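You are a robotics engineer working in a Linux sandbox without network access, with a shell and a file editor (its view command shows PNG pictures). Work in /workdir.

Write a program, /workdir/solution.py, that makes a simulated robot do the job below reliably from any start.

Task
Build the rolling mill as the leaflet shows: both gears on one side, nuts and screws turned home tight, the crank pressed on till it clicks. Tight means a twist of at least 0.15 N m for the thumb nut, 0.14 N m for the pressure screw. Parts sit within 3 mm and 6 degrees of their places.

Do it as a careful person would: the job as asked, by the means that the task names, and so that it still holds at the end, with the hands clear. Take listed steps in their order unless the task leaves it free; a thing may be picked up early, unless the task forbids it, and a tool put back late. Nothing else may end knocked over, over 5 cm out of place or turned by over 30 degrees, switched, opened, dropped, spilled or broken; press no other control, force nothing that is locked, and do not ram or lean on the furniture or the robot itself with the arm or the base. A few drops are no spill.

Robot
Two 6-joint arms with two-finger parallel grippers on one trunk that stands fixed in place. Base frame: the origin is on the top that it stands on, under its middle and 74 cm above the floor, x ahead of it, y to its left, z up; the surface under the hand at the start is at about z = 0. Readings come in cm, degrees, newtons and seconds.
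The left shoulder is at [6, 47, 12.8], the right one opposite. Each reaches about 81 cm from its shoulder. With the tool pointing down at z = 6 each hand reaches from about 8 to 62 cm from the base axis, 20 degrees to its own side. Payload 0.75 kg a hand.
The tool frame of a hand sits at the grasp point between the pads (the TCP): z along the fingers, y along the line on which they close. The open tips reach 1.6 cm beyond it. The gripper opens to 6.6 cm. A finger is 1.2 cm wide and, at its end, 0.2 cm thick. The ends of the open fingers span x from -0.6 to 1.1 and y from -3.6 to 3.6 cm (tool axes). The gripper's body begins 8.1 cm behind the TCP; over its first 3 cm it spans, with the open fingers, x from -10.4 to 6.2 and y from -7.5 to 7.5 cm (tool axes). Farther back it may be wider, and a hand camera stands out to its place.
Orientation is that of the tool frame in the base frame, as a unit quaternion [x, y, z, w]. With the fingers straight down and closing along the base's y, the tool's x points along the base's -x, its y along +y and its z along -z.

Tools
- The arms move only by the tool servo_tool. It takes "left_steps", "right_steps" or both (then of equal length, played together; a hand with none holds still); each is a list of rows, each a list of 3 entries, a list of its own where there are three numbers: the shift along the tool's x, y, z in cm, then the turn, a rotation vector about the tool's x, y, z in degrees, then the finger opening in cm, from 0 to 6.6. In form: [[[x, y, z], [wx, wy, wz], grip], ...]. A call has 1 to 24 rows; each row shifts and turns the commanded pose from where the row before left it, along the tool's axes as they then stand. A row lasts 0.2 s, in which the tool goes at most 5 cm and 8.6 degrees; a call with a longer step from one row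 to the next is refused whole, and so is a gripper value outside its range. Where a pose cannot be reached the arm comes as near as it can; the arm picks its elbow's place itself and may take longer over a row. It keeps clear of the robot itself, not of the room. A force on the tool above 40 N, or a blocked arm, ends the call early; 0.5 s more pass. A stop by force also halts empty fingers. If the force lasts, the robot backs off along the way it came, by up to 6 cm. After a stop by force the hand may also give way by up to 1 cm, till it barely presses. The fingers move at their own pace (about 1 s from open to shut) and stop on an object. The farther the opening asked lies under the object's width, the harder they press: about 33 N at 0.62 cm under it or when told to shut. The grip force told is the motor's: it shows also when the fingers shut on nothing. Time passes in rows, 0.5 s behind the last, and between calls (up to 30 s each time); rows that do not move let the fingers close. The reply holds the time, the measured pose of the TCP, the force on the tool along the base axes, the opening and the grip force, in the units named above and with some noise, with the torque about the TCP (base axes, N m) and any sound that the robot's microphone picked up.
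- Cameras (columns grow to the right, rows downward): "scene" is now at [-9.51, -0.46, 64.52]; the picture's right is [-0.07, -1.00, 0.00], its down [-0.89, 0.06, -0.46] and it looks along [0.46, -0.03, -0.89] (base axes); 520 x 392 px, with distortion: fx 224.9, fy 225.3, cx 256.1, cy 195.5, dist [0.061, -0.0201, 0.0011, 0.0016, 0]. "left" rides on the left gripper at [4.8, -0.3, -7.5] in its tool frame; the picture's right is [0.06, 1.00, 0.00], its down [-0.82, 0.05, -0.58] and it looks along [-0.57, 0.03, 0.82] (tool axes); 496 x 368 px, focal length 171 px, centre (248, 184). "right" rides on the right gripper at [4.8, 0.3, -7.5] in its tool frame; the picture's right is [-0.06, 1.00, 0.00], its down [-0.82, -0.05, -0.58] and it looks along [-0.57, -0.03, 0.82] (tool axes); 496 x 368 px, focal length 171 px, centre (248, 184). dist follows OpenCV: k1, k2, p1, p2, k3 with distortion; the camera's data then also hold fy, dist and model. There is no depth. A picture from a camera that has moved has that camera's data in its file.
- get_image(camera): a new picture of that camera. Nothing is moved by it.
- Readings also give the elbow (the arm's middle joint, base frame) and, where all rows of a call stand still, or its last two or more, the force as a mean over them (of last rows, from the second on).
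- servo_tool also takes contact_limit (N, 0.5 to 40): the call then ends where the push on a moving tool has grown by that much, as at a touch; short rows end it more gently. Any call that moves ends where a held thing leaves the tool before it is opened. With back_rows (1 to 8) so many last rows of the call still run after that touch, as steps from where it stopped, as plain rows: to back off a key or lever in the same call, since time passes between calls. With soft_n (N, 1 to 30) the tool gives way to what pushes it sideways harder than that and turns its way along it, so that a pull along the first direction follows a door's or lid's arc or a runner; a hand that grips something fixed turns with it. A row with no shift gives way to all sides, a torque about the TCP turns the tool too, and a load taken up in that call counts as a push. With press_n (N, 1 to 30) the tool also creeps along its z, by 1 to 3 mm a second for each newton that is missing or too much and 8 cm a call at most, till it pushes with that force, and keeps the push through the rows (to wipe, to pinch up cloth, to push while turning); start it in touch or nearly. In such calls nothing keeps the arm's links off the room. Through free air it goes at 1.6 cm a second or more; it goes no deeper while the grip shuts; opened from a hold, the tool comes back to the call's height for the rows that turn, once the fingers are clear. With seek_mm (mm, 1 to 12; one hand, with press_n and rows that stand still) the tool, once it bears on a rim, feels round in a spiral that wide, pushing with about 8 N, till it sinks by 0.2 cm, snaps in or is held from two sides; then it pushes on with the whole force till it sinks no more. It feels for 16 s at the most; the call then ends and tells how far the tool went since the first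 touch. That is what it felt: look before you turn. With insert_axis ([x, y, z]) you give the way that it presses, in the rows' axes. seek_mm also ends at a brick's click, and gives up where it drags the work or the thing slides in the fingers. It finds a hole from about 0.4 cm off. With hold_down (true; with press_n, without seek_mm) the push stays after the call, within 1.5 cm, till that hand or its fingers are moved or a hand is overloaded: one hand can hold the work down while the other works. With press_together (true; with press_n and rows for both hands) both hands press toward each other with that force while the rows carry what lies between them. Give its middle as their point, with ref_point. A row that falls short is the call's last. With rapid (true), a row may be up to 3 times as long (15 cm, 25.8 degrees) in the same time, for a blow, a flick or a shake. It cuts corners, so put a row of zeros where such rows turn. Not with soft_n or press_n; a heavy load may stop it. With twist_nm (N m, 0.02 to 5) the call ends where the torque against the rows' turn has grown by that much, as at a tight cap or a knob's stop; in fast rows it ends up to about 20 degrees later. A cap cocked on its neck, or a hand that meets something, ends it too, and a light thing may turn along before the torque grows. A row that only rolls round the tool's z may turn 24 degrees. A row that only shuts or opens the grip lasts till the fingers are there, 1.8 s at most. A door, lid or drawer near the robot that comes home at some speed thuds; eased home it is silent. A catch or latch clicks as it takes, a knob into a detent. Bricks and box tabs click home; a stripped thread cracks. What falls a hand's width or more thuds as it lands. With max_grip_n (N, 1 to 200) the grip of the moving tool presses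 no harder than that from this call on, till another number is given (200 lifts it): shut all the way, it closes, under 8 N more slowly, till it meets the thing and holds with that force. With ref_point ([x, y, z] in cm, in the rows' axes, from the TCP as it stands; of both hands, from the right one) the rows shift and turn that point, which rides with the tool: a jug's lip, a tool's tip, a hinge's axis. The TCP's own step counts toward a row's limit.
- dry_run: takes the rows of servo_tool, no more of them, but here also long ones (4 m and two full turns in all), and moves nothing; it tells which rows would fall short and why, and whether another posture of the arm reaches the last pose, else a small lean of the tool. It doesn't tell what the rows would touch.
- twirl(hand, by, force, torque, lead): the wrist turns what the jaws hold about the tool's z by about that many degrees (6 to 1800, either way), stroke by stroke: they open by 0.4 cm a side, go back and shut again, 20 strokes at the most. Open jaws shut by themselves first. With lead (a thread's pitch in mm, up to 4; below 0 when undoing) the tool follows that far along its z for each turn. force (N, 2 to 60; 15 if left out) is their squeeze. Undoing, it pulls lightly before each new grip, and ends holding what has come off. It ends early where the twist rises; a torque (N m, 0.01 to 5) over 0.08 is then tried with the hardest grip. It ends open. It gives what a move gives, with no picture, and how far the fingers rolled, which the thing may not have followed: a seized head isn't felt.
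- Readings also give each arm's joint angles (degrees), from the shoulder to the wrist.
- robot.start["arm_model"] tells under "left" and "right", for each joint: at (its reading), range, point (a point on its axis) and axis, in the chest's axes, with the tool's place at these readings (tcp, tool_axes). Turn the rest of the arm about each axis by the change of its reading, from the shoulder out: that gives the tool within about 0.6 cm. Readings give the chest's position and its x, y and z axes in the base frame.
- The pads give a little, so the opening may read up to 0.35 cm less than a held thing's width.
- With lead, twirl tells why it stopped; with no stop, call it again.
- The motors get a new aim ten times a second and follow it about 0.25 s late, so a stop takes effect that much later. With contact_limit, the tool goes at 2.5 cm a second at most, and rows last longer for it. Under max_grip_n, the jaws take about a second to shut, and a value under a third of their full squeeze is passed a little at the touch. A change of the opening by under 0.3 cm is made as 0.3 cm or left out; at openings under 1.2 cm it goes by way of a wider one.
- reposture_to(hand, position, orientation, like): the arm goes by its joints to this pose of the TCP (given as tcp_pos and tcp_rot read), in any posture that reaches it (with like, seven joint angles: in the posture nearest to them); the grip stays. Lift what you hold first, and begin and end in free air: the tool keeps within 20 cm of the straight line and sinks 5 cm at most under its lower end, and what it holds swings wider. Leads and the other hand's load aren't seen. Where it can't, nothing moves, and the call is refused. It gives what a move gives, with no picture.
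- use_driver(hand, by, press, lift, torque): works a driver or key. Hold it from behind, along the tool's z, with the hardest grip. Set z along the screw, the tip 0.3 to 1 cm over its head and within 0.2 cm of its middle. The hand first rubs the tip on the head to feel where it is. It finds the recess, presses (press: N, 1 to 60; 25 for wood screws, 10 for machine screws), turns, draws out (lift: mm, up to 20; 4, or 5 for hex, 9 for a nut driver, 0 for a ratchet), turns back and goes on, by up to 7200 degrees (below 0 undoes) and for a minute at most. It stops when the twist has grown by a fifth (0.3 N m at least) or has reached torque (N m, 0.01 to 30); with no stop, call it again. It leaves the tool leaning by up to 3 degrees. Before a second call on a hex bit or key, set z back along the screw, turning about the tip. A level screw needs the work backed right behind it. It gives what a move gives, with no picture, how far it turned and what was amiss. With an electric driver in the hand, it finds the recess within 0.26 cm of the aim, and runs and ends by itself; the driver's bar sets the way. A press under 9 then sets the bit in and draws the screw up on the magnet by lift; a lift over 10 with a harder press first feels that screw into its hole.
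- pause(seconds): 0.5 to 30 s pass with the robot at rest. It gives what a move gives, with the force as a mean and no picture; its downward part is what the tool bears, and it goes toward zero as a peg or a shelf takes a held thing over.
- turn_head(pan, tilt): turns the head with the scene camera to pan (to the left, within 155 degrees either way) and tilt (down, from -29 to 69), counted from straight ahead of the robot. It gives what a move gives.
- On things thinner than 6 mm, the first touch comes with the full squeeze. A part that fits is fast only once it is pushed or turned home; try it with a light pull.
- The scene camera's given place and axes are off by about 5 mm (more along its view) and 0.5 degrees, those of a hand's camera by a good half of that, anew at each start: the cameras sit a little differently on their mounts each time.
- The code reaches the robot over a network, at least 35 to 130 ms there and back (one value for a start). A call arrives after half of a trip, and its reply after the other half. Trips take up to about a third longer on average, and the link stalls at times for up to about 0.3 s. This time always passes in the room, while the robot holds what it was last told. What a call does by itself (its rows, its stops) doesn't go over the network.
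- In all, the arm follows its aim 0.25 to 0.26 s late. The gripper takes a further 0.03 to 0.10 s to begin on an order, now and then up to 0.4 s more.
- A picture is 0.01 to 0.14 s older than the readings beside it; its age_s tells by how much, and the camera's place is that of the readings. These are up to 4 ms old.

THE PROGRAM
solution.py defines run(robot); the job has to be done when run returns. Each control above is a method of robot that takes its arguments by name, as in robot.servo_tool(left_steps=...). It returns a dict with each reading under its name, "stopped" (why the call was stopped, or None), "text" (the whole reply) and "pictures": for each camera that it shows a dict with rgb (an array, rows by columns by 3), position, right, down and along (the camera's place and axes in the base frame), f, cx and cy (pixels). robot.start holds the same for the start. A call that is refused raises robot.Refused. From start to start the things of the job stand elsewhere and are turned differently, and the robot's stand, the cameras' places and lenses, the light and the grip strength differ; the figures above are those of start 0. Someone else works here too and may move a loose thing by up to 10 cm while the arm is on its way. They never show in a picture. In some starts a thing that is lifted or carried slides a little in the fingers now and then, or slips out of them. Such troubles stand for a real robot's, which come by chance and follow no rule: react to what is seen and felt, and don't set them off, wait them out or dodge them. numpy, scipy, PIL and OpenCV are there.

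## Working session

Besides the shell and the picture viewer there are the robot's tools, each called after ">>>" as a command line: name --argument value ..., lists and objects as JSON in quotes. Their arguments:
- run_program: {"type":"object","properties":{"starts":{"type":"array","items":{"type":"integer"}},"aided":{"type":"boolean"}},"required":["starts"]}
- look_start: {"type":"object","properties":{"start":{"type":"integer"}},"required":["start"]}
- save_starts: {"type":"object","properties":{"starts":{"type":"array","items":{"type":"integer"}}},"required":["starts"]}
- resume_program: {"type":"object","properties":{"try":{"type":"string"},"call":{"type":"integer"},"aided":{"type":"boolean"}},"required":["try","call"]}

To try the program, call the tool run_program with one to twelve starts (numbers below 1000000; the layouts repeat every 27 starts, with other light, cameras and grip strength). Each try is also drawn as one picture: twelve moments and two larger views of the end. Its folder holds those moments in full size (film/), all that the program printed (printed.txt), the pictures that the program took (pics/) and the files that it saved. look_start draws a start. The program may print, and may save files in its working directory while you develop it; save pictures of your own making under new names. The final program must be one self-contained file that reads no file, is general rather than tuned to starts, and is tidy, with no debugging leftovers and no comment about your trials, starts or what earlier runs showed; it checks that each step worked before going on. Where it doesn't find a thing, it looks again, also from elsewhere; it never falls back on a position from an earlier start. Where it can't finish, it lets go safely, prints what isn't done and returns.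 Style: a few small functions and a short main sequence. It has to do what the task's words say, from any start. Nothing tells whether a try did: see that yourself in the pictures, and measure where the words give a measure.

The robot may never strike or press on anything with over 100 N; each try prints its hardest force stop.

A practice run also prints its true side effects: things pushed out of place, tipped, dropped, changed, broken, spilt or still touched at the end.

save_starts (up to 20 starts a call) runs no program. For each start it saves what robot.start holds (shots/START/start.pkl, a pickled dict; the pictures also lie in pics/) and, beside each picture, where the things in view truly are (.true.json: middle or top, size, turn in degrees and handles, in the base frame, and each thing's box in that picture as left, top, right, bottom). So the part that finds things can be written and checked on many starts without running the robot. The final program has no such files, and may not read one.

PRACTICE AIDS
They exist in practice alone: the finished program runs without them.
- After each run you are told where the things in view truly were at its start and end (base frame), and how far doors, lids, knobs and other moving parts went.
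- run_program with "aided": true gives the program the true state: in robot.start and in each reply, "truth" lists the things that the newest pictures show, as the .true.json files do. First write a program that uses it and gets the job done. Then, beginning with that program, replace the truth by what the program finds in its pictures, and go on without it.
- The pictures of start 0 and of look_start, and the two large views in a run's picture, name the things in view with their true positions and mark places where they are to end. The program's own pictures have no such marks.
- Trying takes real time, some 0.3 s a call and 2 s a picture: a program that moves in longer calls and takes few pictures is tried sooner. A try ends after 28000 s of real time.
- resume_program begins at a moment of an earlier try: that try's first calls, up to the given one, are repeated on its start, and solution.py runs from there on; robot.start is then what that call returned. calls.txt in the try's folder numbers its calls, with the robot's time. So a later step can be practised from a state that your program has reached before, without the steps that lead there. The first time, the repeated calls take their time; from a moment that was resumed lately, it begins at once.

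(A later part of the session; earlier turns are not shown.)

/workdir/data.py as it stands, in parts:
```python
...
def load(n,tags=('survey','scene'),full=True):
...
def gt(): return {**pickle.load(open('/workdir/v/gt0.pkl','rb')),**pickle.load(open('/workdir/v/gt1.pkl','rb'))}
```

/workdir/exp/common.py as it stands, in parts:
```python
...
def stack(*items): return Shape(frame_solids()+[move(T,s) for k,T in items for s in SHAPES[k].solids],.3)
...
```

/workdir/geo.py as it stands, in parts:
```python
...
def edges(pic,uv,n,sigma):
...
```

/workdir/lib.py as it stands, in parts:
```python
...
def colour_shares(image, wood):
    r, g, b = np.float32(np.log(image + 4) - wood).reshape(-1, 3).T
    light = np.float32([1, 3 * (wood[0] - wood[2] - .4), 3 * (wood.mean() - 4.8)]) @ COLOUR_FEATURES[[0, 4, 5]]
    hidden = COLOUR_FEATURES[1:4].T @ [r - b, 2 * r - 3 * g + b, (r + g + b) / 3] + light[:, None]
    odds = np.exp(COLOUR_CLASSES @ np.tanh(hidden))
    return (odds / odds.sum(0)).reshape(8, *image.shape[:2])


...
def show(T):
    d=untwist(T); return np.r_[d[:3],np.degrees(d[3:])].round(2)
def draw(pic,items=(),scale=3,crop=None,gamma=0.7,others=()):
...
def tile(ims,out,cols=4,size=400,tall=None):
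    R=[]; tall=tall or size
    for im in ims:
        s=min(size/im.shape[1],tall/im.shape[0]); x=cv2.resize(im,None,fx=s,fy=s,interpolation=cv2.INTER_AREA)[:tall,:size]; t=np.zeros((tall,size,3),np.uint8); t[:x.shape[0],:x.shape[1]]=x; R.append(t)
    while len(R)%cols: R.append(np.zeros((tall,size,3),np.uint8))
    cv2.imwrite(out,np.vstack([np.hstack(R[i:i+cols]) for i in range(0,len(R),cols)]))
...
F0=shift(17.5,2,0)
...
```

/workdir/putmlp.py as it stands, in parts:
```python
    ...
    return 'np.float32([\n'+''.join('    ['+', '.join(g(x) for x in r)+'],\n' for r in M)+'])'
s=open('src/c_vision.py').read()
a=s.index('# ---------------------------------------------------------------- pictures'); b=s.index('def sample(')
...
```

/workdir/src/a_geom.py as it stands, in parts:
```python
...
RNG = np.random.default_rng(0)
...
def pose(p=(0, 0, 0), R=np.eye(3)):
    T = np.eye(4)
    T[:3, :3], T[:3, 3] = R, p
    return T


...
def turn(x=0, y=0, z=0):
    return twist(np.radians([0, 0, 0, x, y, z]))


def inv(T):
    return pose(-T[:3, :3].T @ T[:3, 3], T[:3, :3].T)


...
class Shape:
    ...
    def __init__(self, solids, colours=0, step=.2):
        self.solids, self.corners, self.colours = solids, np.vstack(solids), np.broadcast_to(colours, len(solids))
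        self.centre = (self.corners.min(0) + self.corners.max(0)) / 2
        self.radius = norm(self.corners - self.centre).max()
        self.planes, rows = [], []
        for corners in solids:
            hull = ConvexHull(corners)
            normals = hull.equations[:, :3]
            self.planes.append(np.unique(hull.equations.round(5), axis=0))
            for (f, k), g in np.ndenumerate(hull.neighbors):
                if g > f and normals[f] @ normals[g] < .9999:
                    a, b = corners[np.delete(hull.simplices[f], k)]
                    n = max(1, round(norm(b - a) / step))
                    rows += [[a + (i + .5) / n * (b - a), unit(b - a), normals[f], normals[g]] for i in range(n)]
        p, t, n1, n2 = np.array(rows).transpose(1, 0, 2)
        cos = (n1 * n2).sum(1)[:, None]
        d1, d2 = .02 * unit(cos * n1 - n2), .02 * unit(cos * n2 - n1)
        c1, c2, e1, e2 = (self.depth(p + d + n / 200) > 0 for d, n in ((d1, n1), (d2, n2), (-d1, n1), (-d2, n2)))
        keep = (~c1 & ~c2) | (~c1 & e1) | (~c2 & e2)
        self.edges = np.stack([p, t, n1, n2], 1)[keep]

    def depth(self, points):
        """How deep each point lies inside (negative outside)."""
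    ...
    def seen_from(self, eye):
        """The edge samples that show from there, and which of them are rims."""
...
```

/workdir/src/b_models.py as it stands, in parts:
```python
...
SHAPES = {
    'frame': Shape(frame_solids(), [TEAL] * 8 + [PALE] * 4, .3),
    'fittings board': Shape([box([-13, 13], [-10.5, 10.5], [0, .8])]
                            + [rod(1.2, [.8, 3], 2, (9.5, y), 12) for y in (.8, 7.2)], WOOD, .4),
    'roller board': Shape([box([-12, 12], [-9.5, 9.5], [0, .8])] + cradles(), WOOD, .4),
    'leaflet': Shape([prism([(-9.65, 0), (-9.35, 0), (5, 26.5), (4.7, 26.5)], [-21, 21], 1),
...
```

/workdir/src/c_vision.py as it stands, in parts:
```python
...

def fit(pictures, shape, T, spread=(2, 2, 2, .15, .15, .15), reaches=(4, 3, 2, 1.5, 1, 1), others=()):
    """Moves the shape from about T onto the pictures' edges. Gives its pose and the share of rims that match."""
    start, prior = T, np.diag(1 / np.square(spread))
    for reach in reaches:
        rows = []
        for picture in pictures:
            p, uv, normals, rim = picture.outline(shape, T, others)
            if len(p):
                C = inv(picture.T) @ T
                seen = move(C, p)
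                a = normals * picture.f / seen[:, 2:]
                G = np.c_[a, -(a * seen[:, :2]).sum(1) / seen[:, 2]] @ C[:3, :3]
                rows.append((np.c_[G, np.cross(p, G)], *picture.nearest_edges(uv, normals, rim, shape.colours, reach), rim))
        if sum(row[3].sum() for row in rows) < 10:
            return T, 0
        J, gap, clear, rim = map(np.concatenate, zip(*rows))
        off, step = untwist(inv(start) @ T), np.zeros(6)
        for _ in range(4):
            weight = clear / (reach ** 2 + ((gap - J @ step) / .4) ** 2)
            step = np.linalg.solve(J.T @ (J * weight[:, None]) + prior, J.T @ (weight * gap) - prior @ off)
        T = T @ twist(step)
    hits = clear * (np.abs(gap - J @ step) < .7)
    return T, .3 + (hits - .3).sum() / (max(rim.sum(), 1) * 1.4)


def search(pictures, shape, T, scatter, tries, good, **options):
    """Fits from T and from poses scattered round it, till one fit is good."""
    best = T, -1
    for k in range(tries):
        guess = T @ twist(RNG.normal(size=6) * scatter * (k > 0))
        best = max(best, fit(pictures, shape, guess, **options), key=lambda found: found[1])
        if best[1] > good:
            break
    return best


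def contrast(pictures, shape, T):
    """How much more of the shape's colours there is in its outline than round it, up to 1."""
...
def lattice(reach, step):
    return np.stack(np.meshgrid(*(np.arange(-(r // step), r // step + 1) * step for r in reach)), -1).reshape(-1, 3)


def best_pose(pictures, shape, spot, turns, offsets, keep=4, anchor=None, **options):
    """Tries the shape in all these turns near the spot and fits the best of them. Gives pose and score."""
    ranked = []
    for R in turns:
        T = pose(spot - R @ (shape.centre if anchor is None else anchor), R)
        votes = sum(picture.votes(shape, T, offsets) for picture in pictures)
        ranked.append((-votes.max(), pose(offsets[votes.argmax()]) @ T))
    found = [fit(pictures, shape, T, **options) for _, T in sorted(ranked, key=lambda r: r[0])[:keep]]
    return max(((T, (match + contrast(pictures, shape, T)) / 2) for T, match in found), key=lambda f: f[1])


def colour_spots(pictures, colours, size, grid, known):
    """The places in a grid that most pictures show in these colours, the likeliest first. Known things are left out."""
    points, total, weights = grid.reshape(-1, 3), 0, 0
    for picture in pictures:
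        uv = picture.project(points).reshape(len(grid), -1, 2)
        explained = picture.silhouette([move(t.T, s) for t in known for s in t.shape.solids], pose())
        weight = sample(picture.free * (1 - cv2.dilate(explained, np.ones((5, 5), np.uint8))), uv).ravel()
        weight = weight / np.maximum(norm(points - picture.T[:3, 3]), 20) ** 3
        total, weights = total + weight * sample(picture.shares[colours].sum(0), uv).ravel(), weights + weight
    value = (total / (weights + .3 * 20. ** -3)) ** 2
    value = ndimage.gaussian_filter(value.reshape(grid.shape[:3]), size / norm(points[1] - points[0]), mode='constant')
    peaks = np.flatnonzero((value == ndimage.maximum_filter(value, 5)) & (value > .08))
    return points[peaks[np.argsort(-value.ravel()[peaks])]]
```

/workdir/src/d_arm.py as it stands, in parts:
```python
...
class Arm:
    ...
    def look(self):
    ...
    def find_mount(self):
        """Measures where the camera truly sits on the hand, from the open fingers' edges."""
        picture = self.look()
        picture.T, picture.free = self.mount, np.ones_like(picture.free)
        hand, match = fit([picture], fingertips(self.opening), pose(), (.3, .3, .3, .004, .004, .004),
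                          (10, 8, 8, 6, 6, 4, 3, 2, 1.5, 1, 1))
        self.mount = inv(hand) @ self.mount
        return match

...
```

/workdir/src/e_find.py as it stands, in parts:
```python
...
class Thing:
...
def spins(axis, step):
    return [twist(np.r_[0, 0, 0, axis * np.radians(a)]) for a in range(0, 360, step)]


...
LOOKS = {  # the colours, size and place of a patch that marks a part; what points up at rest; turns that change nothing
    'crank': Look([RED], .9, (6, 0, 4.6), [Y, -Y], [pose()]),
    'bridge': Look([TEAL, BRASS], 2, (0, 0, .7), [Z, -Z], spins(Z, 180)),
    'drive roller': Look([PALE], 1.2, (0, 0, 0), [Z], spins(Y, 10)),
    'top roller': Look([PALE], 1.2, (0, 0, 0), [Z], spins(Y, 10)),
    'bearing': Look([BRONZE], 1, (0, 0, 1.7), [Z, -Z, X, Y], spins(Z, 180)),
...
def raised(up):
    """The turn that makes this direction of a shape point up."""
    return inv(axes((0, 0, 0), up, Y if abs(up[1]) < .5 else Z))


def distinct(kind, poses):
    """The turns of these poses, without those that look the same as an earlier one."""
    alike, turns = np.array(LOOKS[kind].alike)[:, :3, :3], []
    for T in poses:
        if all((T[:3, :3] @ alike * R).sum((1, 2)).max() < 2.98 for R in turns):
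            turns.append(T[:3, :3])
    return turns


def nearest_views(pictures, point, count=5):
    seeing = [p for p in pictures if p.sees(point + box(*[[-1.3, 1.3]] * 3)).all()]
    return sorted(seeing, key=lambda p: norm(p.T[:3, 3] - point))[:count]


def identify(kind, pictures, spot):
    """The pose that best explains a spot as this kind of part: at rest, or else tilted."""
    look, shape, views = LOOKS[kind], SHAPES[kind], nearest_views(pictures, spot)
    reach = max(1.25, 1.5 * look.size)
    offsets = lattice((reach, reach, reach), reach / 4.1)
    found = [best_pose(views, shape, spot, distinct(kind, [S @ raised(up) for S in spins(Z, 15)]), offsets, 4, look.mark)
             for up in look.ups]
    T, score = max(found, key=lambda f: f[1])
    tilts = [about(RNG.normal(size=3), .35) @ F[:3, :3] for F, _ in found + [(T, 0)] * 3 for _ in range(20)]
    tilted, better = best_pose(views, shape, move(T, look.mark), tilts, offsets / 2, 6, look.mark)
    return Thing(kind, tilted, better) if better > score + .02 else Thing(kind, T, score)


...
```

```bash
cd /workdir && python3 - <<'E'
s=open('src/c_vision.py').read()
s=s.replace('''def fit(pictures, shape, T, spread=(2, 2, 2, .15, .15, .15), reaches=(4, 3, 2, 1.5, 1, 1), others=()):
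    """Moves the shape from about T onto the pictures' edges. Gives its pose and the share of rims that match."""''','''Fit = namedtuple('Fit', 'T match evidence')  # match: the share of rims found; evidence: all edges found, less those missed


def fit(pictures, shape, T, spread=(2, 2, 2, .15, .15, .15), reaches=(4, 3, 2, 1.5, 1, 1), others=()):
    """Moves the shape from about T onto the pictures' edges."""''')
s=s.replace("            return T, 0\n","            return Fit(T, 0, 0)\n")
s=s.replace("""    hits = clear * (np.abs(gap - J @ step) < .7)
    return T, .3 + (hits - .3).sum() / (max(rim.sum(), 1) * 1.4)""","""    miss = np.abs(gap - J @ step)
    return Fit(T, np.mean((clear * (miss < .7))[rim]), np.sum(clear * (miss < 1) - .25) / (shape.girth * len(pictures)))""")
s=s.replace("""    best = T, -1
""","""    best = Fit(T, -1, 0)
""").replace("key=lambda found: found[1])\n        if best[1] > good","key=lambda found: found.match)\n        if best.match > good")
old=s[s.index('def best_pose'):s.index('def colour_spots')]
new='''def best_pose(pictures, shape, guesses, offsets, keep=4, **options):
    """Tries each guess with each offset by its colours and fits the best of them. Gives pose and score."""
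    votes = np.array([sum(picture.votes(shape, T, offsets) for picture in pictures) for T in guesses])
    fits = [fit(pictures, shape, pose(offsets[votes[k].argmax()]) @ guesses[k], **options)
            for k in np.argsort(-votes.max(1))[:keep]]
    return max(((f.T, (f.evidence + contrast(pictures, shape, f.T)) / 2) for f in fits), key=lambda found: found[1])


'''
s=s.replace(old,new)
open('src/c_vision.py','w').write(s)
s=open('src/a_geom.py').read()
s=s.replace("        self.edges = np.stack([p, t, n1, n2], 1)[keep]\n","        self.edges = np.stack([p, t, n1, n2], 1)[keep]\n        self.girth = len(self.seen_from(self.centre + [20, 30, 60])[0])\n")
open('src/a_geom.py','w').write(s)
s=open('src/d_arm.py').read()
s=s.replace("hand, match = fit(","hand, match, _ = fit(").replace("""        self.mount = inv(hand)""","""        self.mount = inv(hand)""")
open('src/d_arm.py','w').write(s)
s=open('src/e_find.py').read()
old=s[s.index('def distinct'):s.index('def nearest_views')]
new='''def distinct(kind, poses):
    """These poses without those that are turned like an earlier one."""
    alike, kept = np.array(LOOKS[kind].alike)[:, :3, :3], []
    for T in poses:
        if all((T[:3, :3] @ alike * K[:3, :3]).sum((1, 2)).max() < 2.98 for K in kept):
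            kept.append(T)
    return kept


'''
s=s.replace(old,new)
old=s[s.index('    found = [best_pose'):s.index('    return Thing(kind, tilted')]
new='''    mark = pose(look.mark)
    rests = [distinct(kind, [pose(spot) @ S @ raised(up) @ inv(mark) for S in spins(Z, 15)]) for up in look.ups]
    found = [best_pose(views, shape, guesses, offsets) for guesses in rests]
    T, score = max(found, key=lambda f: f[1])
    tilts = [F @ mark @ turn(*RNG.normal(0, 20, 3)) @ inv(mark) for F, _ in found + [(T, 0)] * 3 for _ in range(20)]
    tilted, better = best_pose(views, shape, tilts, offsets / 2, 6)
'''
s=s.replace(old,new)
open('src/e_find.py','w').write(s)
E
./build.sh exp/e9.py
cat > t23.py <<'E'
from data import *
import sys
GT=gt(); ims=[]
FIX={'frame':((17,0),(12,12),range(-90,90,10)),'fittings board':((14,-23),(8,8),range(-180,180,10)),'roller board':((14,23),(8,8),range(-180,180,10)),'leaflet':((46,0),(8,20),range(-40,41,5))}
for n in eval(sys.argv[1]):
    d=load(n,tags=('scene',),full=False); S=d['S']; t0=time.time(); o=[]; it=[]
    for k,(c,r,yaws) in FIX.items():
        G=[pose([*c,0]+p)@turn(z=y) for p in lattice((*r,0),4) for y in yaws]
        T,s=best_pose([S],SHAPES[k],G,lattice((2,2,0),.4),8,spread=(3,3,.5,.01,.01,.15))
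        tr=[t for t in d['truth'] if k in t['name']]
        yaw=np.degrees(np.arctan2(T[1,0],T[0,0])); it.append((k,T))
        o.append(f'{k[:3]} {s:.2f} '+(f"{T[:2,3]-tr[0]['centre'][:2]} {yaw-tr[0]['yaw']-90:.0f}" if tr else f'{T[:2,3]} {yaw:.0f}?'))
    print(n,' | '.join(o),round(time.time()-t0)); ims.append(draw(S,it,2,(60,20,460,320)))
tile(ims,f'v/x{sys.argv[2]}.png',3,600,450)
E
export OMP_NUM_THREADS=1 OPENBLAS_NUM_THREADS=1; (python3 t23.py "range(0,27,2)" 0 > v/a.txt 2>&1 & python3 t23.py "range(1,27,2)" 1 > v/b.txt 2>&1; wait); sort -n v/a.txt v/b.txt
```

```text
0 fra 0.74 [-1.01 -0.07] 0 | fit 0.65 [-1.11  0.07] 0 | rol 0.57 [-1.28 -0.35] 0 | lea 0.11 [3.44 2.62] 1 5
1 fra 0.74 [0.56 0.08] -0 | fit 0.65 [0.4  0.29] -0 | rol 0.52 [ 0.3  -0.07] -0 | lea 0.41 [0.69 0.16] 0 6
2 fra 0.76 [-0.34 -0.18] -0 | fit 0.61 [-0.55 -0.07] -0 | rol 0.58 [-0.37 -0.29] -1 | lea 0.12 [ 10.16 -17.98] 28 5
3 fra 0.74 [0.08 0.08] -0 | fit 0.63 [-0.24  0.28] -1 | rol 0.56 [-0.13 -0.22] -1 | lea 0.08 [7.09 2.83] -1 5
4 fra 0.74 [0.36 0.46] -0 | fit 0.66 [0.07 0.62] -0 | rol 0.51 [0.34 0.28] -0 | lea 0.11 [ 11.22 -17.25] 54 5
5 fra 0.76 [-0.05  0.02] 1 | fit 0.62 [0.11 0.1 ] 0 | rol 0.54 [-0.08 -0.16] -0 | lea 0.07 [11.1   2.56] -4 5
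6 fra 0.71 [-0.82  0.04] 0 | fit 0.62 [-0.93  0.21] -0 | rol 0.57 [-1.   -0.18] 0 | lea 0.13 [11.6  -1.36] 12 5
7 fra 0.74 [0.61 0.5 ] 0 | fit 0.65 [0.54 0.67] -0 | rol 0.56 [0.42 0.14] 0 | lea 0.06 [10.1   3.68] 0 5
8 fra 0.74 [0.2  0.37] -0 | fit 0.65 [-0.06  0.54] -1 | rol 0.61 [-0.08  0.16] 0 | lea 0.15 [2.56 0.73] 8 5
9 fra 0.73 [ 0.1  -0.16] -0 | fit 0.64 [-0.16 -0.06] 1 | rol 0.53 [ 0.01 -0.4 ] -0 | lea 0.43 [ 0.21 -0.21] 0 6
10 fra 0.73 [-0.15  0.17] 0 | fit 0.62 [-0.2   0.11] 0 | rol 0.51 [-0.28  0.03] 0 | lea 0.17 [13.07  6.41] -11 5
11 fra 0.76 [-0.34 -0.1 ] 1 | fit 0.61 [-0.31  0.03] -0 | rol 0.56 [-0.49 -0.32] 0 | lea 0.08 [ 7.03 -1.09] 6 5
12 fra 0.77 [0.76 0.29] -0 | fit 0.67 [0.54 0.5 ] -0 | rol 0.59 [0.46 0.06] 0 | lea 0.40 [0.84 0.32] 0 5
13 fra 0.78 [-1.05  0.48] 1 | fit 0.65 [-1.01  0.52] 1 | rol 0.58 [-1.36  0.23] 0 | lea 0.12 [ 4.15 -0.13] 19 5
14 fra 0.68 [-0.1   0.53] 0 | fit 0.68 [-0.21  0.68] -1 | rol 0.59 [-0.09  0.34] -1 | lea 0.11 [13.04 -1.17] 14 5
15 fra 0.74 [0.23 0.28] 1 | fit 0.65 [0.2  0.32] 0 | rol 0.49 [-0.01 -0.01] 1 | lea 0.15 [ 10.11 -22.07] 10 5
16 fra 0.75 [-0.62  0.19] 0 | fit 0.65 [-0.82  0.28] -1 | rol 0.55 [-0.68  0.04] -1 | lea 0.18 [4.2  0.85] 4 5
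17 fra 0.75 [0.02 0.26] 0 | fit 0.60 [0.13 0.16] 1 | rol 0.52 [0.02 0.15] 0 | lea 0.06 [56.69 -3.87] 2? 5
18 fra 0.73 [-0.4  0.2] -0 | fit 0.68 [-0.63  0.27] -0 | rol 0.55 [-0.66 -0.06] 0 | lea 0.05 [ 8.6  -1.92] 7 5
19 fra 0.77 [0.74 0.89] 0 | fit 0.61 [0.57 1.13] -0 | rol 0.57 [0.57 0.62] 1 | lea 0.15 [12.34  4.84] -5 5
20 fra 0.75 [ 0.64 -0.4 ] 0 | fit 0.56 [ 0.35 -0.31] -0 | rol 0.56 [ 0.3  -0.59] 0 | lea 0.44 [47.4   0.59] 8? 6
21 fra 0.72 [-0.51 -0.63] 0 | fit 0.58 [-0.64 -0.57] -0 | rol 0.53 [-0.29 -0.67] -0 | lea 0.06 [55.73  2.49] 24? 5
22 fra 0.76 [ 0.52 -0.56] -1 | fit 0.65 [ 0.07 -0.35] -1 | rol 0.60 [ 0.49 -0.81] -1 | lea 0.10 [12.75  3.08] -0 5
23 fra 0.76 [ 0.03 -0.02] 0 | fit 0.68 [0.03 0.09] 0 | rol 0.57 [ 0.05 -0.27] -0 | lea 0.08 [10.73  4.19] 1 5
24 fra 0.76 [ 0.68 -0.51] -0 | fit 0.67 [ 0.49 -0.5 ] 0 | rol 0.59 [ 0.46 -0.82] 0 | lea 0.10 [  9.26 -13.98] 26 5
25 fra 0.74 [-0.15 -0.13] -0 | fit 0.64 [-0.49 -0.01] -0 | rol 0.60 [-0.16 -0.39] -0 | lea 0.39 [47.95 -1.8 ] 1? 5
26 fra 0.75 [-0.3  -0.34] -1 | fit 0.68 [-0.69 -0.15] -1 | rol 0.58 [-0.34 -0.57] -1 | lea 0.42 [-0.25 -0.58] 0 5
```

```bash
cd /workdir && cat > t23.py <<'E'
from data import *
import sys
GT=gt(); ims=[]
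for n in eval(sys.argv[1]):
    d=load(n,tags=('scene',),full=False); S=d['S']; t0=time.time(); o=[]; it=[]
    S.shares=colour_shares(S.smooth,S.wood)
    r=fit([S],SHAPES['robot'],pose(),(.5,.5,.5,.008,.008,.008),(5,4,3,2,1.5,1,1)); S.T=inv(r.T)@S.T; o.append(f'rob {r.match:.2f} {show(r.T)}')
    f=fit([S],SHAPES['frame'],F0,(2,2,.5,.005,.005,.1),(4,3,2,1.5,1,1)); o.append(f'fr {show(inv(F0)@f.T)}')
    k='leaflet'
    G=[pose([46,0,0]+p)@turn(z=y) for p in lattice((6,18,0),6) for y in range(-24,25,12)]
    T,s=best_pose([S],SHAPES[k],G,lattice((0,0,0),1),999,spread=(6,6,.1,.003,.003,.2),reaches=(10,8,6,4,3,2,1))
    tr=[t for t in d['truth'] if k in t['name']]
    yaw=np.degrees(np.arctan2(T[1,0],T[0,0])); it.append((k,T)); it.append(('robot',pose()))
    o.append(f'{k[:3]} {s:.2f} '+(f"{T[:2,3]-tr[0]['centre'][:2]} {yaw-tr[0]['yaw']-90:.0f}" if tr else f'{T[:2,3]} {yaw:.0f}?'))
    print(n,' | '.join(o),round(time.time()-t0)); ims.append(draw(S,it,2))
tile(ims[:6],f'v/x{sys.argv[2]}.png',3,600,450)
E
export OMP_NUM_THREADS=1 OPENBLAS_NUM_THREADS=1; (python3 t23.py "range(0,27,2)" 0 > v/a.txt 2>&1 & python3 t23.py "range(1,27,2)" 1 > v/b.txt 2>&1; wait); sort -n v/a.txt v/b.txt
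```

```text
0 rob 0.40 [-1.04 -0.02  0.72 -0.06  0.65  0.14] | fr [-0.02 -0.1   0.02  0.21 -0.26  0.09] | lea 0.41 [ 0.16 -0.01] 0 2
1 rob 0.44 [ 0.51  0.03 -0.22 -0.27 -0.07  0.13] | fr [ 0.05  0.01 -0.06 -0.21 -0.19 -0.29] | lea 0.41 [0.37 0.12] 0 2
2 rob 0.44 [-0.38 -0.11  0.9   0.39 -0.27 -0.13] | fr [-0.01 -0.04 -0.06  0.13  0.29 -0.04] | lea 0.27 [ 0.25 -0.07] 0 3
3 rob 0.40 [-0.02  0.25  0.24 -0.21  0.35 -0.13] | fr [ 0.06 -0.14  0.03  0.14 -0.34 -0.29] | lea 0.36 [ 0.28 -0.01] -1 2
4 rob 0.39 [ 0.38  0.47  0.17  0.37 -0.15 -0.21] | fr [-0.06  0.06  0.14  0.1  -0.25  0.24] | lea 0.29 [ 0.29 -0.06] 0 3
5 rob 0.39 [ 0.1  -0.03 -0.02  0.04 -0.18  0.16] | fr [-0.15 -0.    0.24 -0.02 -0.13  0.31] | lea 0.39 [0.19 0.08] -1 3
6 rob 0.44 [-0.79  0.   -0.71  0.16  0.27  0.12] | fr [ 0.02  0.01 -0.08 -0.04  0.03 -0.08] | lea 0.39 [ 0.31 -0.06] 1 2
7 rob 0.39 [ 0.65  0.38 -0.6   0.49 -0.16  0.22] | fr [-0.01  0.07  0.09 -0.02 -0.14 -0.  ] | lea 0.38 [0.35 0.01] -0 2
8 rob 0.41 [ 0.09  0.26  0.34  0.23 -0.12  0.06] | fr [ 0.1   0.1  -0.23 -0.16  0.11 -0.07] | lea 0.39 [0.15 0.13] -0 2
9 rob 0.39 [ 0.08 -0.18 -0.63 -0.2  -0.14 -0.06] | fr [ 0.06  0.04 -0.13 -0.08 -0.05 -0.11] | lea 0.43 [0.27 0.06] 0 2
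10 rob 0.37 [-0.24  0.04  0.6  -0.26 -0.46  0.24] | fr [ 0.05  0.04 -0.04  0.13  0.14  0.12] | lea 0.40 [0.28 0.07] -1 3
11 rob 0.39 [-0.26 -0.09 -0.07 -0.46  0.01  0.21] | fr [-0.08 -0.1   0.16  0.2  -0.17  0.23] | lea 0.43 [ 0.29 -0.12] 0 2
12 rob 0.44 [ 0.69  0.39 -0.09  0.05 -0.47  0.03] | fr [ 0.08 -0.12 -0.12  0.1  -0.08 -0.16] | lea 0.40 [ 0.27 -0.11] 0 2
13 rob 0.43 [-1.06  0.26  0.05  0.12  0.47  0.54] | fr [ 0.03  0.06 -0.02  0.05 -0.11  0.12] | lea 0.37 [ 0.29 -0.06] -0 3
14 rob 0.41 [-0.03  0.66 -0.17  0.    0.24 -0.2 ] | fr [-0.06 -0.08  0.14  0.23 -0.22  0.24] | lea 0.45 [ 0.36 -0.18] -0 2
15 rob 0.37 [ 0.22  0.23  0.58 -0.08 -0.33  0.23] | fr [-0.04 -0.05  0.12  0.31 -0.14  0.39] | lea 0.23 [ 0.25 -0.19] 0 2
16 rob 0.37 [-0.56  0.31  0.49 -0.17  0.32 -0.12] | fr [-0.1  -0.11  0.15  0.21 -0.19  0.29] | lea 0.35 [ 0.22 -0.09] -0 3
17 rob 0.39 [ 0.09  0.16  0.3   0.4  -0.31  0.1 ] | fr [-0.11  0.08  0.09 -0.08 -0.12  0.23] | lea 0.37 [47.9  -5.93] 4? 2
18 rob 0.38 [-0.54  0.14  0.45  0.16  0.3   0.05] | fr [ 0.1   0.04 -0.15  0.   -0.26 -0.15] | lea 0.44 [ 0.33 -0.06] 0 3
19 rob 0.40 [ 0.82  0.77 -0.88  0.37 -0.01  0.25] | fr [-0.02  0.05  0.01 -0.04 -0.06 -0.07] | lea 0.42 [0.34 0.06] 0 2
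20 rob 0.43 [ 0.47 -0.42  0.68 -0.37 -0.65  0.1 ] | fr [ 0.14 -0.01 -0.32  0.07  0.2   0.17] | lea 0.44 [47.04  0.93] 8? 2
21 rob 0.36 [-0.27 -0.27 -0.16 -0.55  0.55 -0.61] | fr [-0.24 -0.24  0.49  0.35 -0.5   0.39] | lea 0.35 [48.15  1.64] -4? 3
22 rob 0.38 [ 0.42 -0.35  0.13 -0.41  0.2  -0.46] | fr [ 0.05 -0.07 -0.02  0.03 -0.43 -0.27] | lea 0.42 [ 0.35 -0.1 ] -0 3
23 rob 0.38 [ 0.14  0.04  0.55 -0.01 -0.11 -0.06] | fr [-0.16 -0.05  0.25  0.15 -0.18  0.47] | lea 0.39 [ 0.23 -0.04] 0 2
24 rob 0.41 [ 0.63 -0.4   0.06 -0.72 -0.35 -0.11] | fr [ 0.04 -0.11 -0.02  0.23 -0.19 -0.06] | lea 0.27 [ 0.31 -0.06] -0 2
25 rob 0.40 [-0.16  0.11 -0.04 -0.14  0.21 -0.42] | fr [ 0.02 -0.13 -0.12  0.22  0.09 -0.1 ] | lea 0.39 [48.19 -1.59] 1? 2
26 rob 0.40 [-0.35 -0.18 -0.18 -0.15  0.02 -0.44] | fr [ 0.04 -0.05 -0.01  0.17 -0.22 -0.27] | lea 0.42 [ 0.22 -0.11] 0 2
```

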